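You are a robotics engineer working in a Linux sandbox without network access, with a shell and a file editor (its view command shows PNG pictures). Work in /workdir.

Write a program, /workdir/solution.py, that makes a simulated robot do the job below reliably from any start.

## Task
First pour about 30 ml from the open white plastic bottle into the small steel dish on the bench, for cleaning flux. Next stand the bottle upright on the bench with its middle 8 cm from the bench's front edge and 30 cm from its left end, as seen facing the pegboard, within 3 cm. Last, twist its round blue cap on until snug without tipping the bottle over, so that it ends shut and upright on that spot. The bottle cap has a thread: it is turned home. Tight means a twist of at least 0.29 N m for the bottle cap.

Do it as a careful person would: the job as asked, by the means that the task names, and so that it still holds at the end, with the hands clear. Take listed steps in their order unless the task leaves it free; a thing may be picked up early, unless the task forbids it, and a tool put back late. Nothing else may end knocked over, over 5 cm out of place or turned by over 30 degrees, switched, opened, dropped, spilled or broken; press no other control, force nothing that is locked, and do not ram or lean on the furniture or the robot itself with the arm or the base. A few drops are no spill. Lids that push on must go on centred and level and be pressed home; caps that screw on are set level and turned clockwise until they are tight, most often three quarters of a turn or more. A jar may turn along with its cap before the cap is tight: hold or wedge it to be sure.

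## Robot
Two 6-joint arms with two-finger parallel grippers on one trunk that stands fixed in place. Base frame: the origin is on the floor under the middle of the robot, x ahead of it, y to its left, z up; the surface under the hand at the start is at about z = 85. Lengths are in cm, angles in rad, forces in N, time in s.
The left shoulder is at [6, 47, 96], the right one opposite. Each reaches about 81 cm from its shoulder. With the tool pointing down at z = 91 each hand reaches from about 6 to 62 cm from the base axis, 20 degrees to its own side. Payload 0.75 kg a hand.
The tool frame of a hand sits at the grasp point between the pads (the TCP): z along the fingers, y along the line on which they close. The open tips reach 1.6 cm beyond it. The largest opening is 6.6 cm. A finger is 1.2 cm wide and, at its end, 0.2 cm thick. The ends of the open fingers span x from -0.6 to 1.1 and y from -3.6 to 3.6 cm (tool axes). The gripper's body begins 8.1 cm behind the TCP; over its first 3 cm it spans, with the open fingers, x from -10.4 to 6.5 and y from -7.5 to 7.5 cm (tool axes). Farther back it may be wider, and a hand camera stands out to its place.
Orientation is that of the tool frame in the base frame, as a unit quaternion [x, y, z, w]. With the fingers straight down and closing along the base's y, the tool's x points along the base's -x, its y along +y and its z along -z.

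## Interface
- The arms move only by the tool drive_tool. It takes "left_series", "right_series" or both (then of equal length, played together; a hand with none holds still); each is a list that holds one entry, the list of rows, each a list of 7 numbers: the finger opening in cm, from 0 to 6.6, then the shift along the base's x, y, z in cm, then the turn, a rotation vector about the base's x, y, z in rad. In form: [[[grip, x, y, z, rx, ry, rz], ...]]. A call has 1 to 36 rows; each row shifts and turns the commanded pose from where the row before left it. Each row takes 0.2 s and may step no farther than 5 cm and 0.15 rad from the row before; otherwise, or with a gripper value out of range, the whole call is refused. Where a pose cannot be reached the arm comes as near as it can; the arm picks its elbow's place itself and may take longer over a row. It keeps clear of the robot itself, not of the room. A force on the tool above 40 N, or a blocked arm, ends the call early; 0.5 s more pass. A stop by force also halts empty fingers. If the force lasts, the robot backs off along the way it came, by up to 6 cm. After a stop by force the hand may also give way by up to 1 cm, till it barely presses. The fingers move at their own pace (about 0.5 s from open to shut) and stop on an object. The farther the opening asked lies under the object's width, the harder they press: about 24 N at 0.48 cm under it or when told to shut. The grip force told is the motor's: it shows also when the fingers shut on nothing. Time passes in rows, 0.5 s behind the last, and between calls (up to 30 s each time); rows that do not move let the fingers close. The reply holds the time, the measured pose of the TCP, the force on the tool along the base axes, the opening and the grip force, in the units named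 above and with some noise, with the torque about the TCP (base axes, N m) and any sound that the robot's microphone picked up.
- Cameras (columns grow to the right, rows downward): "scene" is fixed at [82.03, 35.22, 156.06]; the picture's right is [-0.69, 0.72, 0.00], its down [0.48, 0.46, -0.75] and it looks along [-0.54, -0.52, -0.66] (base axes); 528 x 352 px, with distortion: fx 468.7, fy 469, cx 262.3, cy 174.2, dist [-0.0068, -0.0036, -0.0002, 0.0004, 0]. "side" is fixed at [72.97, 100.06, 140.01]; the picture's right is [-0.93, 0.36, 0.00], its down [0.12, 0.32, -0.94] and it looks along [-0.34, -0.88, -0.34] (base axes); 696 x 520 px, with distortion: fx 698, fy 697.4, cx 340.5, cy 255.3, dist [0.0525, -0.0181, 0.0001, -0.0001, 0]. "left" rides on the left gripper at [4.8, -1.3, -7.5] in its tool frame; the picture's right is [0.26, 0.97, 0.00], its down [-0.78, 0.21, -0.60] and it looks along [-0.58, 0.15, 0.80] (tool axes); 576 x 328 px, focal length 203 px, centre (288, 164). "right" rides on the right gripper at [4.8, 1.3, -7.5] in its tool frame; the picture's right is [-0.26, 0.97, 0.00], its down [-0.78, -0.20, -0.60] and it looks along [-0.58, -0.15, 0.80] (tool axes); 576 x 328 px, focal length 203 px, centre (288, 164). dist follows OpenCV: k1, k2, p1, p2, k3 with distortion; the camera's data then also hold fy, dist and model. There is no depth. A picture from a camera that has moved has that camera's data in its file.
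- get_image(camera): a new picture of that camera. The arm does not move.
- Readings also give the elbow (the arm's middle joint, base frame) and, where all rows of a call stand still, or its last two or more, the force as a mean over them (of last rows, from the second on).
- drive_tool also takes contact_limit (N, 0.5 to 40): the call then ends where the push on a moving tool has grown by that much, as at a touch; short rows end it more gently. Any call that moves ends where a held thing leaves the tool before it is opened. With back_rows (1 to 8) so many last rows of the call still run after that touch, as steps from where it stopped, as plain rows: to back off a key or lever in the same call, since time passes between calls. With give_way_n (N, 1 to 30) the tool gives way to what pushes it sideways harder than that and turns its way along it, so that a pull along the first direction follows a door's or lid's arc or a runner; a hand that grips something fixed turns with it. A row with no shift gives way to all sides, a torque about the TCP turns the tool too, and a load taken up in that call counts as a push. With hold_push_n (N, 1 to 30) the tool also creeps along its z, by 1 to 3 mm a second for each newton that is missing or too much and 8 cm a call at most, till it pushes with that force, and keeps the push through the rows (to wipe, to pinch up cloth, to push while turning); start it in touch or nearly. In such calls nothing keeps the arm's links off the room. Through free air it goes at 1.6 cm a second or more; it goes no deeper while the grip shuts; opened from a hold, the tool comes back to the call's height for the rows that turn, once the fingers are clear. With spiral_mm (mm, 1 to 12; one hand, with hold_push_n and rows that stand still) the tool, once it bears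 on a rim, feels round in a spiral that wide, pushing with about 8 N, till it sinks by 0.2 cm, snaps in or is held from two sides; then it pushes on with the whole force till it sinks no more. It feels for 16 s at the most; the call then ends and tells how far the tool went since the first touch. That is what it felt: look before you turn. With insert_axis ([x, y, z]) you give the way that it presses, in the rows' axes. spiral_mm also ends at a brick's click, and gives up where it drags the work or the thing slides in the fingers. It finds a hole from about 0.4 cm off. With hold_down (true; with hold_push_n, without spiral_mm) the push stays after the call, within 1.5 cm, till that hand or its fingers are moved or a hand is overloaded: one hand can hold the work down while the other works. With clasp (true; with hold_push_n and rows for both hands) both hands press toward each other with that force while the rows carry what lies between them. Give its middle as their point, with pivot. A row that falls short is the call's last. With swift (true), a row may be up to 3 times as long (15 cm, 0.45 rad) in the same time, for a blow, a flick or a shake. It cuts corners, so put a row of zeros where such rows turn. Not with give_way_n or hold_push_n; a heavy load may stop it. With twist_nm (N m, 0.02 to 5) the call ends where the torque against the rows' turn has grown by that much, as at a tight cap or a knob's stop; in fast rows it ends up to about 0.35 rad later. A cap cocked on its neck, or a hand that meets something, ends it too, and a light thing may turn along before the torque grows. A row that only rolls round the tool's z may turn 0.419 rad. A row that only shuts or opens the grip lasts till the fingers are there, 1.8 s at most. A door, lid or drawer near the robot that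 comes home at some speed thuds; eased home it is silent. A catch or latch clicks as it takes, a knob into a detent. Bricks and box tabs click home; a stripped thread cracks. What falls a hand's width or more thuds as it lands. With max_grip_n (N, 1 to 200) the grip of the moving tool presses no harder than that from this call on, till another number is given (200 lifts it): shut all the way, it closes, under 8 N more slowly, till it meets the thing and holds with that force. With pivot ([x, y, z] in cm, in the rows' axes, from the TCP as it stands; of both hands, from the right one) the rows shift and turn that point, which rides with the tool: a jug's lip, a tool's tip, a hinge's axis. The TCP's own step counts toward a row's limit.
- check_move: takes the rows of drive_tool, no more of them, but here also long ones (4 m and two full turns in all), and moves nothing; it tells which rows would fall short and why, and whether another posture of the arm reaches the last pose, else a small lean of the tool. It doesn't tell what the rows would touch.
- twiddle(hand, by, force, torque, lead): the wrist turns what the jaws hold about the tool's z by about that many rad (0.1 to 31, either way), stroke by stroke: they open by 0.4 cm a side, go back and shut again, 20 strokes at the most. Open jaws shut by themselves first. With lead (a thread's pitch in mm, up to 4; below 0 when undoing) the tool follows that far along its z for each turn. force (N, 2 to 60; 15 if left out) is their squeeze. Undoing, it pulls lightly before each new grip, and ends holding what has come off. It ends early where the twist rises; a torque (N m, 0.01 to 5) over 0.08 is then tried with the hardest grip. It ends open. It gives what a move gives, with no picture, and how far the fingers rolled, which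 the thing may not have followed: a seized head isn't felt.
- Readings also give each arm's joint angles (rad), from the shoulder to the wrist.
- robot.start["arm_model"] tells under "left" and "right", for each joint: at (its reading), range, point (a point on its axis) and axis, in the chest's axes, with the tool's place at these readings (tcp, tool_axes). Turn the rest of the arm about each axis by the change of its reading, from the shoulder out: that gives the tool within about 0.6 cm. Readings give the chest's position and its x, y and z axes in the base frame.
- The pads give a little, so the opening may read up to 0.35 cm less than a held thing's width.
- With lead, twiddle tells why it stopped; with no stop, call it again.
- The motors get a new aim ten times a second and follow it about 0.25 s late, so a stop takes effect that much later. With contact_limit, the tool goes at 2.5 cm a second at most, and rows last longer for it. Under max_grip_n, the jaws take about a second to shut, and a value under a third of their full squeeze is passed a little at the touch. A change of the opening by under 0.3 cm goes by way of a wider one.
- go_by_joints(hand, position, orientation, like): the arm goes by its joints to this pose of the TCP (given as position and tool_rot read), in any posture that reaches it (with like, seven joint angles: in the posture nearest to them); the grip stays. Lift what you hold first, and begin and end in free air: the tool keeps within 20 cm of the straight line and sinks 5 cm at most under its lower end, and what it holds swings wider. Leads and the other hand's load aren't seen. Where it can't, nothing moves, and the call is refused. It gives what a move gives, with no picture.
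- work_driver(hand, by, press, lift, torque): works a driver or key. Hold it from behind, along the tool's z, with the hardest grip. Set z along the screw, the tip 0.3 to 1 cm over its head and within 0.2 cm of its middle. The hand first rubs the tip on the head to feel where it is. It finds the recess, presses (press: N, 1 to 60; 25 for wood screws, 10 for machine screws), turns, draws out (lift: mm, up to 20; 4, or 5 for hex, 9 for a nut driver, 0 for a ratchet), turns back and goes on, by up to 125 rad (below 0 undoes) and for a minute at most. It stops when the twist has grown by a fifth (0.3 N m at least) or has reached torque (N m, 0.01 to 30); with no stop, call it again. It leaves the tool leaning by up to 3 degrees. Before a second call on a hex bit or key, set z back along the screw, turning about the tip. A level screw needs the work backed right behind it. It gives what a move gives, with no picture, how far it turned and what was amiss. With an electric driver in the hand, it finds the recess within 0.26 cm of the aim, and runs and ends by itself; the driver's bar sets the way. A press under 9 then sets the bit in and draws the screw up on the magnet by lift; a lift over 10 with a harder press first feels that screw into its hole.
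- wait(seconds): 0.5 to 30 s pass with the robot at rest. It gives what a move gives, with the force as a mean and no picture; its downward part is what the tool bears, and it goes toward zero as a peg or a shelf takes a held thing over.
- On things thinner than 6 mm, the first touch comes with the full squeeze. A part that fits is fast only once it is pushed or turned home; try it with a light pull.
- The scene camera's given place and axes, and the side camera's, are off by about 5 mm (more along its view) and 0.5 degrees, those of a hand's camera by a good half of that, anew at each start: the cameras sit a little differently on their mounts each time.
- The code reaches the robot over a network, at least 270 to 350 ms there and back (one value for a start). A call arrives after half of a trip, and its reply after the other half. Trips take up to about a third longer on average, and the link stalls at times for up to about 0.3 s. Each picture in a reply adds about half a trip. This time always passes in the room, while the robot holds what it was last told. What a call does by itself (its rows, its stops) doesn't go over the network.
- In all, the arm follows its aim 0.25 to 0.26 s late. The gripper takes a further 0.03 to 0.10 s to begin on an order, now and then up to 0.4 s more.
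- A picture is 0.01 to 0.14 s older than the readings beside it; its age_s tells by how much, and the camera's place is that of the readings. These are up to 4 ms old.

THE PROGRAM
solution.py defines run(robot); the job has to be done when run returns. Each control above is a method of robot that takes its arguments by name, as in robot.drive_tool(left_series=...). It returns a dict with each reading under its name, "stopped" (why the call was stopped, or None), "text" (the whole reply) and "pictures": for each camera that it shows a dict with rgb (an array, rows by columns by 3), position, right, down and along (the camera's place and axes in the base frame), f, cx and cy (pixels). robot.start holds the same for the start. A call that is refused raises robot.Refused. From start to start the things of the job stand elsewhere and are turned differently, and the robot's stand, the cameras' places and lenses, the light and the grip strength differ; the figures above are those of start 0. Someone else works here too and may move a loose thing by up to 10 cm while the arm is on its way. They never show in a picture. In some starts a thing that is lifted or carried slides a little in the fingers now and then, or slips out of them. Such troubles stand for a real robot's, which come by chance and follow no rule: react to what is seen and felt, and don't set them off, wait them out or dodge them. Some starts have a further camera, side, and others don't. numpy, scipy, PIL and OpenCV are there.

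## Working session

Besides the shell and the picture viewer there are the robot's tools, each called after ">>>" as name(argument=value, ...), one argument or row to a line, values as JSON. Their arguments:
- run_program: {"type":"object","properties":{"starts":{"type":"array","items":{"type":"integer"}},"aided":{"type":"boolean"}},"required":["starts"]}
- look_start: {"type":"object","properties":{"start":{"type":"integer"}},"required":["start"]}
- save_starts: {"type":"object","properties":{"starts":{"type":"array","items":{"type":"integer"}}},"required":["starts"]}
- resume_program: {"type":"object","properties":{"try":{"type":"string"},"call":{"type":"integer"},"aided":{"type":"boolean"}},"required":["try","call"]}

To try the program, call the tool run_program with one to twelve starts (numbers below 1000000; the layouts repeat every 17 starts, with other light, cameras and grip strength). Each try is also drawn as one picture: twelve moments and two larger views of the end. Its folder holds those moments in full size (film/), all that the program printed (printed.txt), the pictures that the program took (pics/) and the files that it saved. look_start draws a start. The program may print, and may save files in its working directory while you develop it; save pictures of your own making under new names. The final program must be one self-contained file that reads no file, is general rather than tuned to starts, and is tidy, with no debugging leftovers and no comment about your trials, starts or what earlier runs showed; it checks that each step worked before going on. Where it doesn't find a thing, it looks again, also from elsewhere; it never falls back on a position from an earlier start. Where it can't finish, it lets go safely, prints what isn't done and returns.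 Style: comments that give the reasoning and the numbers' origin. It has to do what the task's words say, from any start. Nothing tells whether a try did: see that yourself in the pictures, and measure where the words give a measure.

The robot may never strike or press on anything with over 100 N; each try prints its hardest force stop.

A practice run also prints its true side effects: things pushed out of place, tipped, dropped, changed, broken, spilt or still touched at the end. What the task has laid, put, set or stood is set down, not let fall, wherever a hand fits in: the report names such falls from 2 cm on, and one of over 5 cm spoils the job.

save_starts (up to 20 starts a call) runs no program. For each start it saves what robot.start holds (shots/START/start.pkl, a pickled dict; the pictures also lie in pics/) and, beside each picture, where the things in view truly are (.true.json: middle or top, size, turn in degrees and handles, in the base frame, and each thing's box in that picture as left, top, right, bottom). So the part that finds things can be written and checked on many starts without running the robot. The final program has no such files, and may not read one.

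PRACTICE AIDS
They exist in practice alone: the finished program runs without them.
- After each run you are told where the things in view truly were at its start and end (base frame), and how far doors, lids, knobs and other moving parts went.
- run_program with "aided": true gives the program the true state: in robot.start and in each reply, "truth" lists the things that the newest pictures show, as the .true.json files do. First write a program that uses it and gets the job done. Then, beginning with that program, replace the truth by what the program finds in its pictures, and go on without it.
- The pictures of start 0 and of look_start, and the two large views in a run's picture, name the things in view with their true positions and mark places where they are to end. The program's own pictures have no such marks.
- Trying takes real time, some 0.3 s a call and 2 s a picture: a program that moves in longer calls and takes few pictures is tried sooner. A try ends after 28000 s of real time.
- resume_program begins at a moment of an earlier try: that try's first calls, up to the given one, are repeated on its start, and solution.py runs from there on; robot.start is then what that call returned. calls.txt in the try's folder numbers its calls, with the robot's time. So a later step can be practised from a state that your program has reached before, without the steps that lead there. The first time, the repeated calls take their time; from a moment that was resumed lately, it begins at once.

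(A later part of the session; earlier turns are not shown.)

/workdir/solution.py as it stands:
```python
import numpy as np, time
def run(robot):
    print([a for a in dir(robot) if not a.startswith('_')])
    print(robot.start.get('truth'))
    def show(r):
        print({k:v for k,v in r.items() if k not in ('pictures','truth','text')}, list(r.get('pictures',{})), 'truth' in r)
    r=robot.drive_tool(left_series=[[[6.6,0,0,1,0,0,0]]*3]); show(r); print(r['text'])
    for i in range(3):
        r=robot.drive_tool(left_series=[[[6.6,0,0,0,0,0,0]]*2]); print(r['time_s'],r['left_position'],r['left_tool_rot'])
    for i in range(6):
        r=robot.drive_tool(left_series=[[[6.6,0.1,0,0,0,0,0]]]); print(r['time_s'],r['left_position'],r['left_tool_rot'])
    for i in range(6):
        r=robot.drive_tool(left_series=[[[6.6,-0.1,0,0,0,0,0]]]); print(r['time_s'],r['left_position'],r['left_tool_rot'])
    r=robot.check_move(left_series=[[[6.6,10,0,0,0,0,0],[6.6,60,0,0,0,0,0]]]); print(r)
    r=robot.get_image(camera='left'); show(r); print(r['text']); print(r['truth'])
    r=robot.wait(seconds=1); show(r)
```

```bash
mkdir -p /workdir/dev && cd /workdir && cat > dev/lib0.py <<'E'
import numpy as np, cv2, pickle
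from scipy.spatial.transform import Rotation as Rot
UP=np.array([0,0,1.])
def unit(v): v=np.asarray(v,float); return v/np.linalg.norm(v)
def rotm(v): return Rot.from_rotvec(v).as_matrix()
def rotv(R): return Rot.from_matrix(R).as_rotvec()
J=[0,1,3,4,5,6]
class Kin:
    def __init__(s,start,side):
        m=start['arm_model'][side]; c=np.array(start['chest position'])
        s.at=np.array(m['at'])[J]; s.rng=np.array(m['range'])[J]
        s.pt=np.array(m['point'])[J]+c; s.ax=np.array([unit(a) for a in np.array(m['axis'])[J]])
        s.p0=np.array(m['tcp'])+c; s.R0=Rot.from_matrix(np.array(m['tool_axes']).T).as_matrix()
        s.shoulder=s.pt[1]
    def fk(s,q,full=False):
        R=np.eye(3); t=np.zeros(3); P=[];A=[]
        for i in range(6):
            P.append(R@s.pt[i]+t); A.append(R@s.ax[i])
            Q=rotm(s.ax[i]*(q[i]-s.at[i])); t=t+R@(s.pt[i]-Q@s.pt[i]); R=R@Q
        if full: return R@s.p0+t,R@s.R0,np.array(P),np.array(A)
        return R@s.p0+t,R@s.R0
    def ik(s,p,R,q):
        q=np.array(q,float)
        for i in range(100):
            pp,RR,P,A=s.fk(q,True)
            e=np.r_[(p-pp)/20,rotv(R@RR.T)]
            if np.linalg.norm(e)<1e-4: break
            Jm=np.vstack([np.cross(A,pp-P).T/20,A.T])
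            d=np.linalg.solve(Jm.T@Jm+1e-3*np.eye(6),Jm.T@e)
            q=np.clip(q+d*min(1,.3/np.abs(d).max()),s.rng[:,0],s.rng[:,1])
        return q,np.linalg.norm(e)
def aim(az,pitch,roll=0):
    a=np.array([np.cos(az),np.sin(az),0]); z=a*np.cos(pitch)-UP*np.sin(pitch); x=-(a*np.sin(pitch)+UP*np.cos(pitch))
    return np.column_stack([x,np.cross(z,x),z])@rotm([0,0,roll])
class Rig:
    def __init__(s,robot,start=None):
        s.robot=robot; s.r=robot.start; st=start or robot.start
        s.kin={h:Kin(st,h) for h in('left','right')}; s.grip={h:6.6 for h in s.kin}; s.n=0
    def pose(s,h): return np.array(s.r[h+'_position']),Rot.from_quat(s.r[h+'_tool_rot']).as_matrix()
    def q(s,h): return np.array(s.r[h+'_joint angles'])[J]
    def az(s,h,p): d=np.array(p)[:2]-s.kin[h].shoulder[:2]; return np.arctan2(d[1],d[0])
    def drive(s,h,rows,**kw):
        for i in range(0,len(rows),36):
            s.r=s.robot.drive_tool(**{h+'_series':[[[float(v) for v in r] for r in rows[i:i+36]]]},**kw)
            if s.r['stopped']: print('STOP',h,s.r['stopped']); break
        return s.r['stopped']
    def rows(s,h,poses):
        return [[s.grip[h],*(b[0]-a[0]),*rotv(b[1]@a[1].T)] for a,b in zip(poses,poses[1:])]
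    def line(s,h,p,R,v=2.5,w=.08,**kw):
        p0,R0=s.pose(h); d=rotv(R@R0.T)
        n=int(max(1,np.ceil(1.5*max(np.linalg.norm(p-p0)/v,np.linalg.norm(d)/w))))
        t=np.linspace(0,1,n+1); t=t*t*(3-2*t)
        return s.drive(h,s.rows(h,[(p0+(p-p0)*k,rotm(d*k)@R0) for k in t]),**kw)
    def joint(s,h,p,R,v=3.,w=.1,seed=None):
        k=s.kin[h]; q0=s.q(h)
        if seed is None: seed=q0.copy(); seed[3]=0; seed[5]=0; seed[0]=q0[0]
        q1,e=k.ik(p,R,seed)
        if e>.01: print('IK fail',h,p,e)
        P=[k.fk(q0+(q1-q0)*t) for t in np.linspace(0,1,11)]
        L=max(max(np.linalg.norm(b[0]-a[0])/v,np.linalg.norm(rotv(b[1]@a[1].T))/w) for a,b in zip(P,P[1:]))*10
        t=np.linspace(0,1,int(np.ceil(1.5*L))+2); t=t*t*(3-2*t)
        return s.drive(h,s.rows(h,[k.fk(q0+(q1-q0)*x) for x in t]))
    def settle(s,h,p,R,n=2,tol=.2):
        for i in range(n):
            p0,R0=s.pose(h)
            if np.linalg.norm(p-p0)<tol and np.linalg.norm(rotv(R@R0.T))<.01: break
            s.line(h,p,R)
    def jaws(s,h,g,**kw):
        s.grip[h]=g; return s.drive(h,[[g,0,0,0,0,0,0]]*2,**kw)
    def pic(s,cam,tag=''):
        r=s.robot.get_image(camera=cam); p=r['pictures'][cam]
        s.truth=r.get('truth'); 
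        pickle.dump(dict(pic=p,cam=cam,truth=s.truth,r={k:v for k,v in s.r.items() if k not in('pictures','truth','text')}),open(f'p{s.n:03d}_{cam}_{tag}.pkl','wb')); s.n+=1
        return p
    def thing(s,name):
        for t in s.r.get('truth') or []:
            if t['name']==name: return t
    def say(s,tag,h,*names):
        p,R=s.pose(h)
        print(f"{s.r['time_s']:.0f}s",tag,h,p.round(2),'pitch %.1f'%np.degrees(np.arctan2(-R[2,2],-R[2,0])),'q',s.q(h).round(2),'F',s.r[h+'_wrist_force'],'open',s.r[h+'_opening'],s.r[h+'_finger_force'],[{k:v for k,v in (s.thing(n) or {}).items() if k not in('name','size')} for n in names],s.r.get('sound',''))
E
cat > dev/e1.py <<'E'
def run(robot):
    g=Rig(robot); B='alcohol bottle'
    b=np.array(g.thing(B)['centre']); d=np.array(g.thing('steel dish')['centre'])
    p=np.array([25,-30,110.]); g.joint('right',p,aim(g.az('right',p),np.pi/2))
    phi=np.radians(25); az=g.az('left',b); a=np.array([np.cos(az),np.sin(az),0]); R=aim(az,phi)
    G=np.array([b[0],b[1],91.3])
    g.joint('left',G-a*10+UP*12,R); g.say('hi','left'); g.pic('left','hi')
    g.line('left',G-a*8+UP*1,R); g.settle('left',G-a*8+UP,R); g.say('pre','left'); g.pic('left','pre'); g.pic('side','pre')
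    g.line('left',G-a*4,R); g.settle('left',G-a*4,R); g.say('pre2','left'); g.pic('left','pre2')
    g.line('left',G,R,v=1); g.settle('left',G,R); g.say('at','left',B); g.pic('left','at')
    g.jaws('left',0); g.say('shut','left',B); g.pic('left','shut'); g.pic('side','shut')
    g.line('left',G+UP*5,R); g.say('lift','left',B); g.pic('left','lift')
    az=g.az('left',d); a=np.array([np.cos(az),np.sin(az),0])
    def pose(t,h):
        ax=UP*np.cos(t)+a*np.sin(t); lip=ax*6.5+1.1*(a*np.cos(t)-UP*np.sin(t))
        return np.array([d[0],d[1],85+h])-a*1-lip,aim(az,phi+t)
    g.joint('left',*pose(np.radians(20),16),v=1.5,w=.05); g.say('over','left',B)
    g.joint('left',*pose(np.radians(45),9),v=1.5,w=.05); g.say('45','left',B)
    # the right camera looks on from 20 cm
    ar=g.az('right',d); v=np.array([np.cos(ar),np.sin(ar),0])
    g.joint('right',np.array([d[0],d[1],101.])-v*17,aim(ar,np.radians(70))); g.say('view','right')
    g.pic('right','45'); g.pic('left','45'); g.pic('side','45')
    for t in range(50,101,5):
        g.line('left',*pose(np.radians(t),7.5 if t<60 else 6.5),w=.03); g.r=robot.wait(seconds=2); g.say(str(t),'left',B,'steel dish'); g.pic('right',str(t))
        if t%10==0: g.pic('left',str(t)); g.pic('side',str(t))
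    print(g.r['text'])
    g.line('left',*pose(np.radians(55),9)); g.pic('right','end'); g.pic('scene','end'); g.say('end','left',B,'steel dish')
E
cat dev/lib0.py dev/e1.py > solution.py
```

```text
(no output)
```

>>> run_program(
  starts=[0],
  aided=true,
)

```text
start 0: the program ran to its end; ended at 109 s after 74 calls; force stops 0; side effects: alcohol tipped; spilled 16 ml or g; alcohol is still touched; something was spilt; picture: runs/004_start0/film.png
truly, at the start (base frame, cm): alcohol bottle middle [48.3, -4.0, 91.4], turned 78.0 degrees; steel dish middle [37.6, 10.8, 86.6], turned -155.0 degrees; bench left end top [46.0, 0.0, 85.0], turned -90.0 degrees; bottle cap middle [35.0, -20.0, 85.8], turned -90.0 degrees; spare memory chip middle [55.2, -16.5, 85.8], turned -95.0 degrees; windowed chip middle [55.3, -22.2, 85.9], turned -92.0 degrees; flux brush middle [54.2, -3.2, 86.0], turned -86.0 degrees; chip tray middle [57.2, -20.0, 85.4], turned -90.0 degrees; tester socket lever middle [58.5, -31.1, 90.1], turned to 0.0 degrees (shut 0.0, open 85.0); spare memory chip middle [59.2, -16.5, 85.8], turned -86.0 degrees; windowed chip middle [59.1, -22.2, 85.9], turned -87.0 degrees; test key middle [59.2, -37.0, 87.8], slid to -0.0 (shut 0.0, open 0.2); memory chip tester middle [61.7, -34.0, 87.2], turned -90.0 degrees; block battery middle [65.1, -26.4, 85.8], turned -6.0 degrees; cartridge middle [65.9, -7.7, 86.0], turned -85.0 degrees; cartridge middle [65.9, -0.2, 86.0], turned -93.0 degrees
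truly, at the end (base frame, cm): alcohol bottle middle [32.4, 16.0, 90.4], turned 56.0 degrees; steel dish middle [37.9, 10.0, 86.6], turned -168.0 degrees; bench left end top [46.0, 0.0, 85.0], turned -90.0 degrees; bottle cap middle [35.0, -20.0, 85.8], turned -90.0 degrees; flux brush middle [54.2, -3.2, 86.0], turned -86.0 degrees; spare memory chip middle [55.2, -16.5, 85.8], turned -95.0 degrees; windowed chip middle [55.3, -22.2, 85.9], turned -92.0 degrees; chip tray middle [57.2, -20.0, 85.4], turned -90.0 degrees; spare memory chip middle [59.2, -16.5, 85.8], turned -86.0 degrees; cartridge middle [65.9, -0.2, 86.0], turned -93.0 degrees; windowed chip middle [59.1, -22.2, 85.9], turned -87.0 degrees; cartridge middle [65.9, -7.7, 86.0], turned -85.0 degrees; tester socket lever middle [58.5, -31.1, 90.1], turned to 0.0 degrees (shut 0.0, open 85.0); block battery middle [65.1, -26.4, 85.8], turned -6.0 degrees
truly, parts that move: tester socket lever turns from 0 (shut) to 85 (open) degrees: 0 at the start, 0 to 0 on the way, 0 at the end; test key slides from 0 (shut) to 2 (open) mm: -0 at the start, -0 to -0 on the way, -0 at the end; eraser drawer slides from 0 (shut) to 85 (open) mm: 0 at the start, 0 to 0 on the way, 0 at the end; eraser timer dial turns from 0 (shut) to 270 (open) degrees: 0 at the start, 0 to 0 on the way, 0 at the end
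  0.  ] F [-8.9, 9.6, -2.1] open 4.76 23.1 [{'centre': [32.1, 16.3, 91.6], 'yaw': 39.0, 'tilt': 96, 'foot_top_z': [87.4, 95.8]}, {'centre': [37.9, 10.0, 86.6], 'yaw': -168.0, 'tilt': 0, 'foot_top_z': [85.0, 88.3]}] 
86s 85 left [32.66 16.46 92.03] pitch 109.9 q [ 0.85  0.47  1.42 -0.    1.6   0.  ] F [-9.6, 10.4, -0.7] open 4.75 22.9 [{'centre': [32.1, 16.3, 92.1], 'yaw': 36.0, 'tilt': 100, 'foot_top_z': [87.3, 96.8]}, {'centre': [37.9, 10.0, 86.6], 'yaw': -168.0, 'tilt': 0, 'foot_top_z': [85.0, 88.3]}] 
92s 90 left [32.7  16.44 92.56] pitch 114.8 q [ 0.85  0.52  1.33  0.    1.72 -0.  ] F [-10.9, 10.9, -2.6] open 4.75 23.0 [{'centre': [32.2, 16.3, 92.6], 'yaw': 32.0, 'tilt': 105, 'foot_top_z': [87.4, 97.8]}, {'centre': [37.9, 10.0, 86.6], 'yaw': -168.0, 'tilt': 0, 'foot_top_z': [85.0, 88.3]}] 
98s 95 left [32.73 16.38 93.19] pitch 119.9 q [ 0.85  0.58  1.23  0.    1.85 -0.  ] F [-10.9, 11.3, -1.5] open 4.75 23.2 [{'centre': [32.2, 16.3, 93.2], 'yaw': 29.0, 'tilt': 111, 'foot_top_z': [87.6, 98.8]}, {'centre': [37.9, 10.0, 86.6], 'yaw': -168.0, 'tilt': 0, 'foot_top_z': [85.0, 88.3]}] 
103s 100 left [32.89 16.28 93.66] pitch 125.3 q [ 0.85  0.66  1.12 -0.    1.98  0.  ] F [-10.7, 13.6, -3.0] open 4.75 23.0 [{'centre': [32.4, 16.1, 93.7], 'yaw': 25.0, 'tilt': 116, 'foot_top_z': [87.6, 99.7]}, {'centre': [37.9, 10.0, 86.6], 'yaw': -168.0, 'tilt': 0, 'foot_top_z': [85.0, 88.3]}] 
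time_s: 102.6
left_position: [32.89, 16.28, 93.66]
left_tool_rot: [0.394, 0.868, 0.126, -0.276]
left_wrist_force: [-10.7, 13.6, -3.0]
left_mean force: [-12.7, 14.91, -2.56]
left_wrist_torque: [-0.26, -0.32, 0.03]
left_opening: 4.75
left_finger_force: 23.0
left_joint angles: [0.852, 0.656, 0.0, 1.122, -0.002, 1.981, 0.0]
left_elbow: [21.06, 29.63, 116.0]
right_position: [29.34, -4.26, 100.76]
right_tool_rot: [-0.503, 0.846, 0.089, 0.151]
right_wrist_force: [-0.9, -1.6, 0.4]
right_mean force: [-0.68, -1.28, 0.42]
right_wrist_torque: [-0.01, 0.0, 0.01]
right_opening: 6.61
right_finger_force: 0.1
right_joint angles: [1.072, 0.211, 0.0, 1.511, -0.002, 1.065, -0.002]
right_elbow: [11.86, -36.31, 123.97]
chest position: [0.01, -0.02, 95.99]
chest axes: [[1.0, 0.0, 0.0], [0.0, 1.0, 0.0], [0.0, 0.0, 1.0]]
108s end left [32.99 16.12 90.31] pitch 81.5 q [ 0.85  0.2   1.87 -0.    0.93  0.  ] F [11.1, -10.8, -1.1] open 4.75 23.0 [{'centre': [32.4, 16.0, 90.5], 'yaw': 56.0, 'tilt': 72, 'foot_top_z': [85.0, 95.9]}, {'centre': [37.9, 10.0, 86.6], 'yaw': -168.0, 'tilt': 0, 'foot_top_z': [85.0, 88.3]}]
```

```bash
cd /workdir; sed -e "s/'centre'//g; s/'foot_top_z'//g" runs/004_start0/printed.txt | cut -c1-230 | head -18; ls runs/004_start0; cat > dev/mont.py <<'E'
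import sys,pickle,cv2,numpy as np,glob,os
def mont(files,cols,scale=1,out='/tmp/a.png',crop=None):
    ims=[]
    for f in files:
        im=pickle.load(open(f,'rb'))['pic']['rgb'][:,:,::-1] if f.endswith('pkl') else cv2.imread(f)
        if crop: im=im[crop[1]:crop[3],crop[0]:crop[2]]
        im=cv2.resize(im,None,fx=scale,fy=scale,interpolation=cv2.INTER_CUBIC if scale>=1 else cv2.INTER_AREA)
        cv2.putText(im,os.path.basename(f)[:-4],(4,14),0,.45,(0,255,255),1); ims.append(im)
    tile(ims,cols,out)
def tile(ims,cols,out='/tmp/a.png'):
    H=max(i.shape[0] for i in ims); W=max(i.shape[1] for i in ims)
    ims=[np.pad(i,((0,H-i.shape[0]),(0,W-i.shape[1]),(0,0))) for i in ims]
    while len(ims)%cols: ims.append(ims[0]*0)
    cv2.imwrite(out,np.vstack([np.hstack(ims[i:i+cols]) for i in range(0,len(ims),cols)]))
if __name__=='__main__':
    a=sys.argv[1:]; crop=None
    if a[2].startswith('crop='): crop=list(map(int,a[2][5:].split(','))); a.pop(2)
    mont(a[2:],int(a[0]),float(a[1]),crop=crop,out=os.environ.get('OUT','/tmp/a.png'))
E
python3 dev/mont.py 3 0.9 runs/004_start0/p*left*.pkl; OUT=/tmp/b.png python3 dev/mont.py 4 1.3 crop=170,60,470,300 runs/004_start0/p*right*.pkl
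```

```text
9s hi left [ 41.75   3.55 102.15] pitch 27.4 q [ 0.87  0.19  1.83  0.67  0.04 -0.68] F [12.5, -10.8, -2.7] open 6.59 0.0 [] 
14s pre left [43.09  2.5  91.69] pitch 25.3 q [ 0.88  0.43  1.89  0.06 -0.31 -0.06] F [-8.4, 11.7, 3.2] open 6.59 0.1 [] 
19s pre2 left [45.89 -1.05 91.36] pitch 25.0 q [ 0.88  0.55  1.69 -0.02 -0.23  0.01] F [-2.1, -0.5, 3.2] open 6.59 0.0 [] 
22s at left [48.34 -3.99 91.31] pitch 25.1 q [ 0.88  0.66  1.49 -0.04 -0.14  0.04] F [-11.3, 14.7, 2.1] open 6.59 0.0 [{: [48.3, -4.0, 91.4], 'yaw': 78.0, 'tilt': 0, : [85.0, 97.8]}] 
24s shut left [48.42 -4.02 91.34] pitch 24.8 q [ 0.88  0.66  1.49 -0.05 -0.14  0.04] F [-8.7, 10.4, 2.8] open 5.01 24.0 [{: [47.9, -4.4, 91.4], 'yaw': 78.0, 'tilt': 0, : [85.0, 97.8]}] 
26s lift left [48.14 -3.99 93.06] pitch 27.7 q [ 0.88  0.62  1.46  0.07 -0.02 -0.07] F [-0.4, 0.0, -10.7] open 5.01 24.6 [{: [47.9, -4.1, 93.1], 'yaw': 78.0, 'tilt': 2, : [86.6, 99.6]}] 
33s over left [35.18 13.64 98.01] pitch 43.0 q [ 0.86 -0.08  2.16 -0.04  0.24  0.04] F [8.6, -11.8, -5.3] open 5.01 24.1 [{: [34.6, 13.3, 97.9], 'yaw': 78.0, 'tilt': 17, : [90.7, 105.1]}] 
37s 45 left [33.22 16.01 91.44] pitch 68.2 q [ 0.85  0.07  2.04 -0.    0.65  0.  ] F [-7.1, 8.2, -0.8] open 5.01 23.8 [{: [32.7, 15.8, 91.2], 'yaw': 72.0, 'tilt': 42, : [84.0, 98.4]}] 
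41s view right [ 29.28  -4.65 100.87] pitch 70.0 q [ 1.07  0.2   1.52  0.    1.07 -0.  ] F [-6.8, -13.7, -3.4] open 6.61 0.1 [] 
47s 50 left [33.3  15.72 89.62] pitch 74.5 q [ 0.85  0.16  1.96  0.    0.75 -0.01] F [-7.6, 7.8, 7.5] open 4.82 19.4 [{: [32.7, 15.6, 89.7], 'yaw': 58.0, 'tilt': 67, : [83.9, 95.5]}, {: [37.7, 10.6, 86.6], 'yaw': -155.0, 'tilt': 0
54s 55 left [32.97 16.09 89.5 ] pitch 80.1 q [0.85 0.2  1.9  0.   0.87 0.  ] F [-6.0, 6.4, 5.6] open 4.82 20.1 [{: [32.4, 16.0, 89.6], 'yaw': 58.0, 'tilt': 69, : [83.9, 95.3]}, {: [37.5, 10.9, 87.3], 'yaw': -155.0, 'tilt': 11, : [
59s 60 left [32.77 16.26 88.74] pitch 86.1 q [0.85 0.26 1.83 0.   0.99 0.  ] F [-4.8, 4.9, 2.1] open 4.79 18.9 [{: [32.2, 16.2, 88.9], 'yaw': 53.0, 'tilt': 77, : [83.9, 93.9]}, {: [37.9, 10.0, 86.6], 'yaw': -168.0, 'tilt': 0, : [8
64s 65 left [32.74 16.37 89.62] pitch 90.0 q [ 0.85  0.28  1.77  0.    1.1  -0.  ] F [-7.8, 8.3, -2.1] open 4.79 19.2 [{: [32.1, 16.2, 89.7], 'yaw': 50.0, 'tilt': 81, : [85.1, 94.4]}, {: [37.9, 10.0, 86.6], 'yaw': -168.0, 'tilt': 
70s 70 left [32.68 16.41 90.24] pitch 95.2 q [ 0.85  0.32  1.68  0.    1.24 -0.  ] F [-8.5, 9.2, -2.4] open 4.78 23.6 [{: [32.1, 16.3, 90.4], 'yaw': 46.0, 'tilt': 86, : [86.3, 94.4]}, {: [37.9, 10.0, 86.6], 'yaw': -168.0, 'tilt': 
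76s 75 left [32.59 16.51 90.89] pitch 99.9 q [ 0.85  0.36  1.6  -0.    1.35  0.  ] F [-9.7, 10.5, -2.2] open 4.78 23.2 [{: [32.0, 16.4, 91.0], 'yaw': 43.0, 'tilt': 90, : [87.3, 94.7]}, {: [37.9, 10.0, 86.6], 'yaw': -168.0, 'tilt':
80s 80 left [32.59 16.47 91.53] pitch 105.1 q [ 0.85  0.41  1.51 -0.    1.48  0.  ] F [-8.9, 9.6, -2.1] open 4.76 23.1 [{: [32.1, 16.3, 91.6], 'yaw': 39.0, 'tilt': 96, : [87.4, 95.8]}, {: [37.9, 10.0, 86.6], 'yaw': -168.0, 'tilt':
86s 85 left [32.66 16.46 92.03] pitch 109.9 q [ 0.85  0.47  1.42 -0.    1.6   0.  ] F [-9.6, 10.4, -0.7] open 4.75 22.9 [{: [32.1, 16.3, 92.1], 'yaw': 36.0, 'tilt': 100, : [87.3, 96.8]}, {: [37.9, 10.0, 86.6], 'yaw': -168.0, 'tilt
92s 90 left [32.7  16.44 92.56] pitch 114.8 q [ 0.85  0.52  1.33  0.    1.72 -0.  ] F [-10.9, 10.9, -2.6] open 4.75 23.0 [{: [32.2, 16.3, 92.6], 'yaw': 32.0, 'tilt': 105, : [87.4, 97.8]}, {: [37.9, 10.0, 86.6], 'yaw': -168.0, 'til
calls.txt
film
film.png
p000_left_hi.pkl
p001_left_pre.pkl
p002_side_pre.pkl
p003_left_pre2.pkl
p004_left_at.pkl
p005_left_shut.pkl
p006_side_shut.pkl
p007_left_lift.pkl
p008_right_45.pkl
p009_left_45.pkl
p010_side_45.pkl
p011_right_50.pkl
p012_left_50.pkl
p013_side_50.pkl
p014_right_55.pkl
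p015_right_60.pkl
p016_left_60.pkl
p017_side_60.pkl
p018_right_65.pkl
p019_right_70.pkl
p020_left_70.pkl
p021_side_70.pkl
p022_right_75.pkl
p023_right_80.pkl
p024_left_80.pkl
p025_side_80.pkl
p026_right_85.pkl
p027_right_90.pkl
p028_left_90.pkl
p029_side_90.pkl
p030_right_95.pkl
p031_right_100.pkl
p032_left_100.pkl
p033_side_100.pkl
p034_right_end.pkl
p035_scene_end.pkl
pics
printed.txt
solution.py
```

View /tmp/a.png

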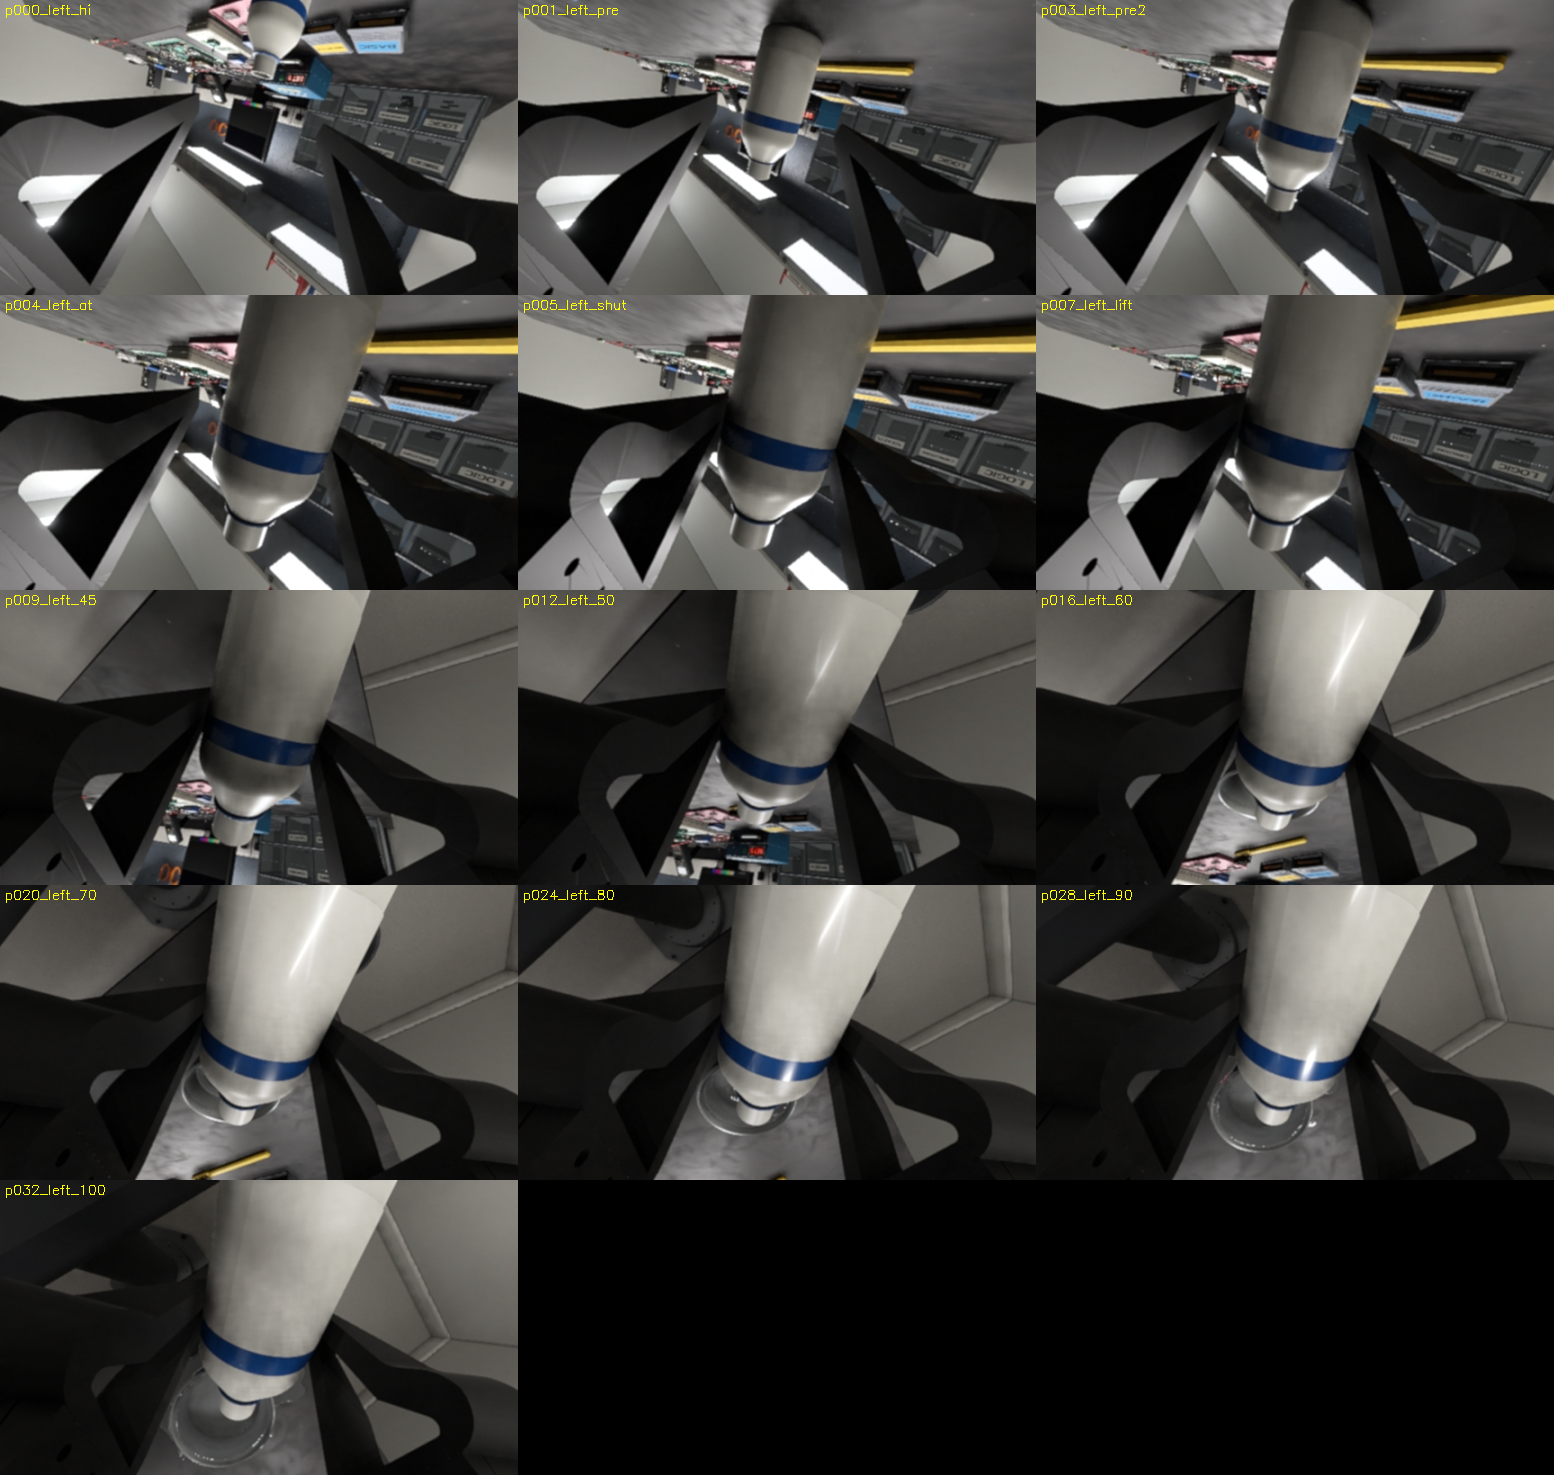

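View /tmp/b.png

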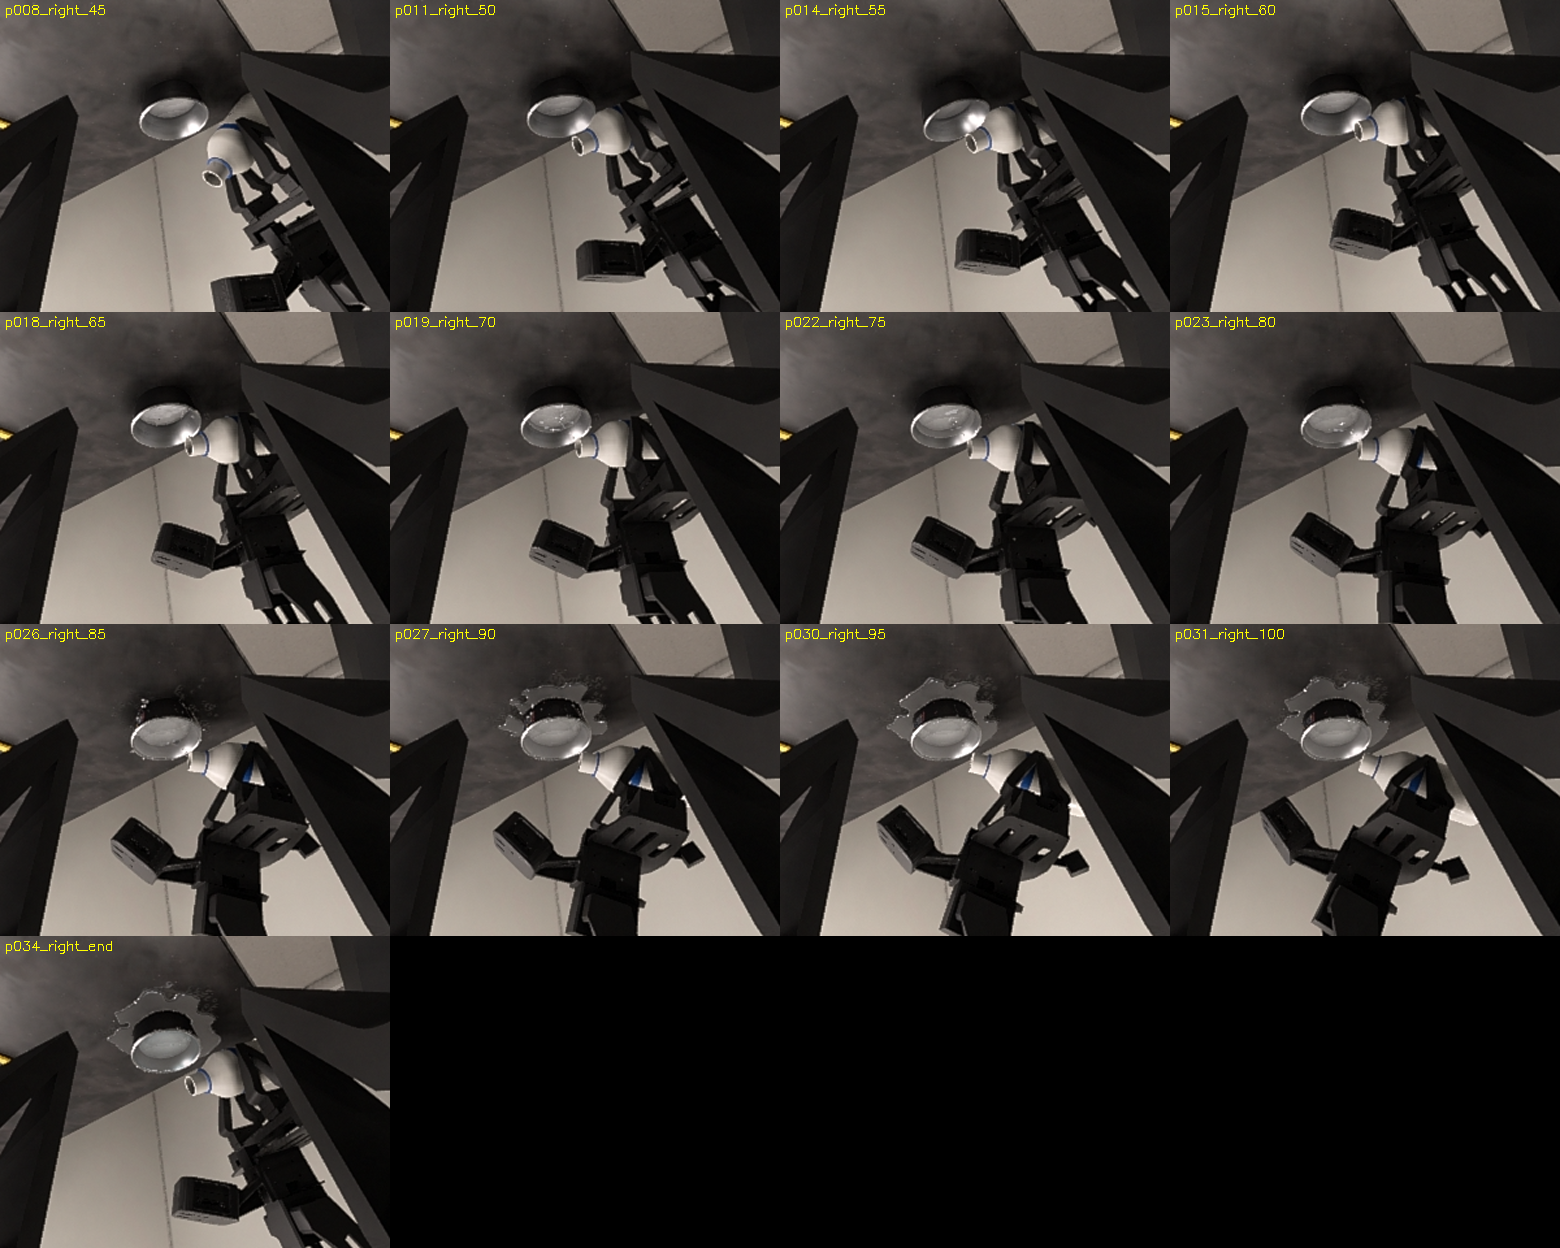

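```bash
cd /workdir && python3 - <<'E'
s=open('dev/lib0.py').read()
s=s.replace("""            if s.r['stopped']: print""","""            s.log.append((h,rows[i:i+36],kw,{k:v for k,v in s.r.items() if k not in('pictures','text')}))
            if s.r['stopped']: print""").replace("s.n=0\n","s.n=0; s.log=[]\n")
s+='''    def dump(s): pickle.dump(({k:v for k,v in s.robot.start.items() if k!='pictures'},s.log),open('log.pkl','wb'))
'''
open('dev/lib0.py','w').write(s)
E
cat > dev/e2.py <<'E'
def grasp(g,phi,h=6.3):
    B='alcohol bottle'
    b=np.array(g.thing(B)['centre'])
    p=np.array([25,-30,110.]); g.joint('right',p,aim(g.az('right',p),np.pi/2))
    az=g.az('left',b); a=np.array([np.cos(az),np.sin(az),0]); R=aim(az,phi)
    G=np.array([b[0],b[1],85+h])
    g.joint('left',G-a*10+UP*12,R)
    g.line('left',G-a*7+UP*1.5,R); g.settle('left',G-a*7+UP,R); g.pic('left','pre')
    g.line('left',G,R,v=1); g.settle('left',G,R); g.pic('left','at'); g.say('at','left',B)
    g.jaws('left',0); g.say('shut','left',B); g.pic('left','shut')
    g.line('left',G+UP*7,R); g.settle('left',G+UP*7,R); g.say('lift','left',B); g.pic('left','lift')
def run(robot):
    g=Rig(robot); B='alcohol bottle'; phi=np.radians(28)
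    grasp(g,phi)
    d=np.array(g.thing('bench left end')['top'])+[-5,-8,0]
    az=g.az('left',d); a=np.array([np.cos(az),np.sin(az),0])
    P=np.array([d[0],d[1],97.])-a*6
    for t in (30,60,70,80,90,100,115):
        R=aim(az,phi+np.radians(t)); g.joint('left',P,R,v=1.5,w=.05); g.settle('left',P,R); g.say(str(t),'left',B)
    robot.wait(seconds=8); g.pic('scene','end')
    g.dump()
E
cat dev/lib0.py dev/e2.py > solution.py
```

```text
(no output)
```

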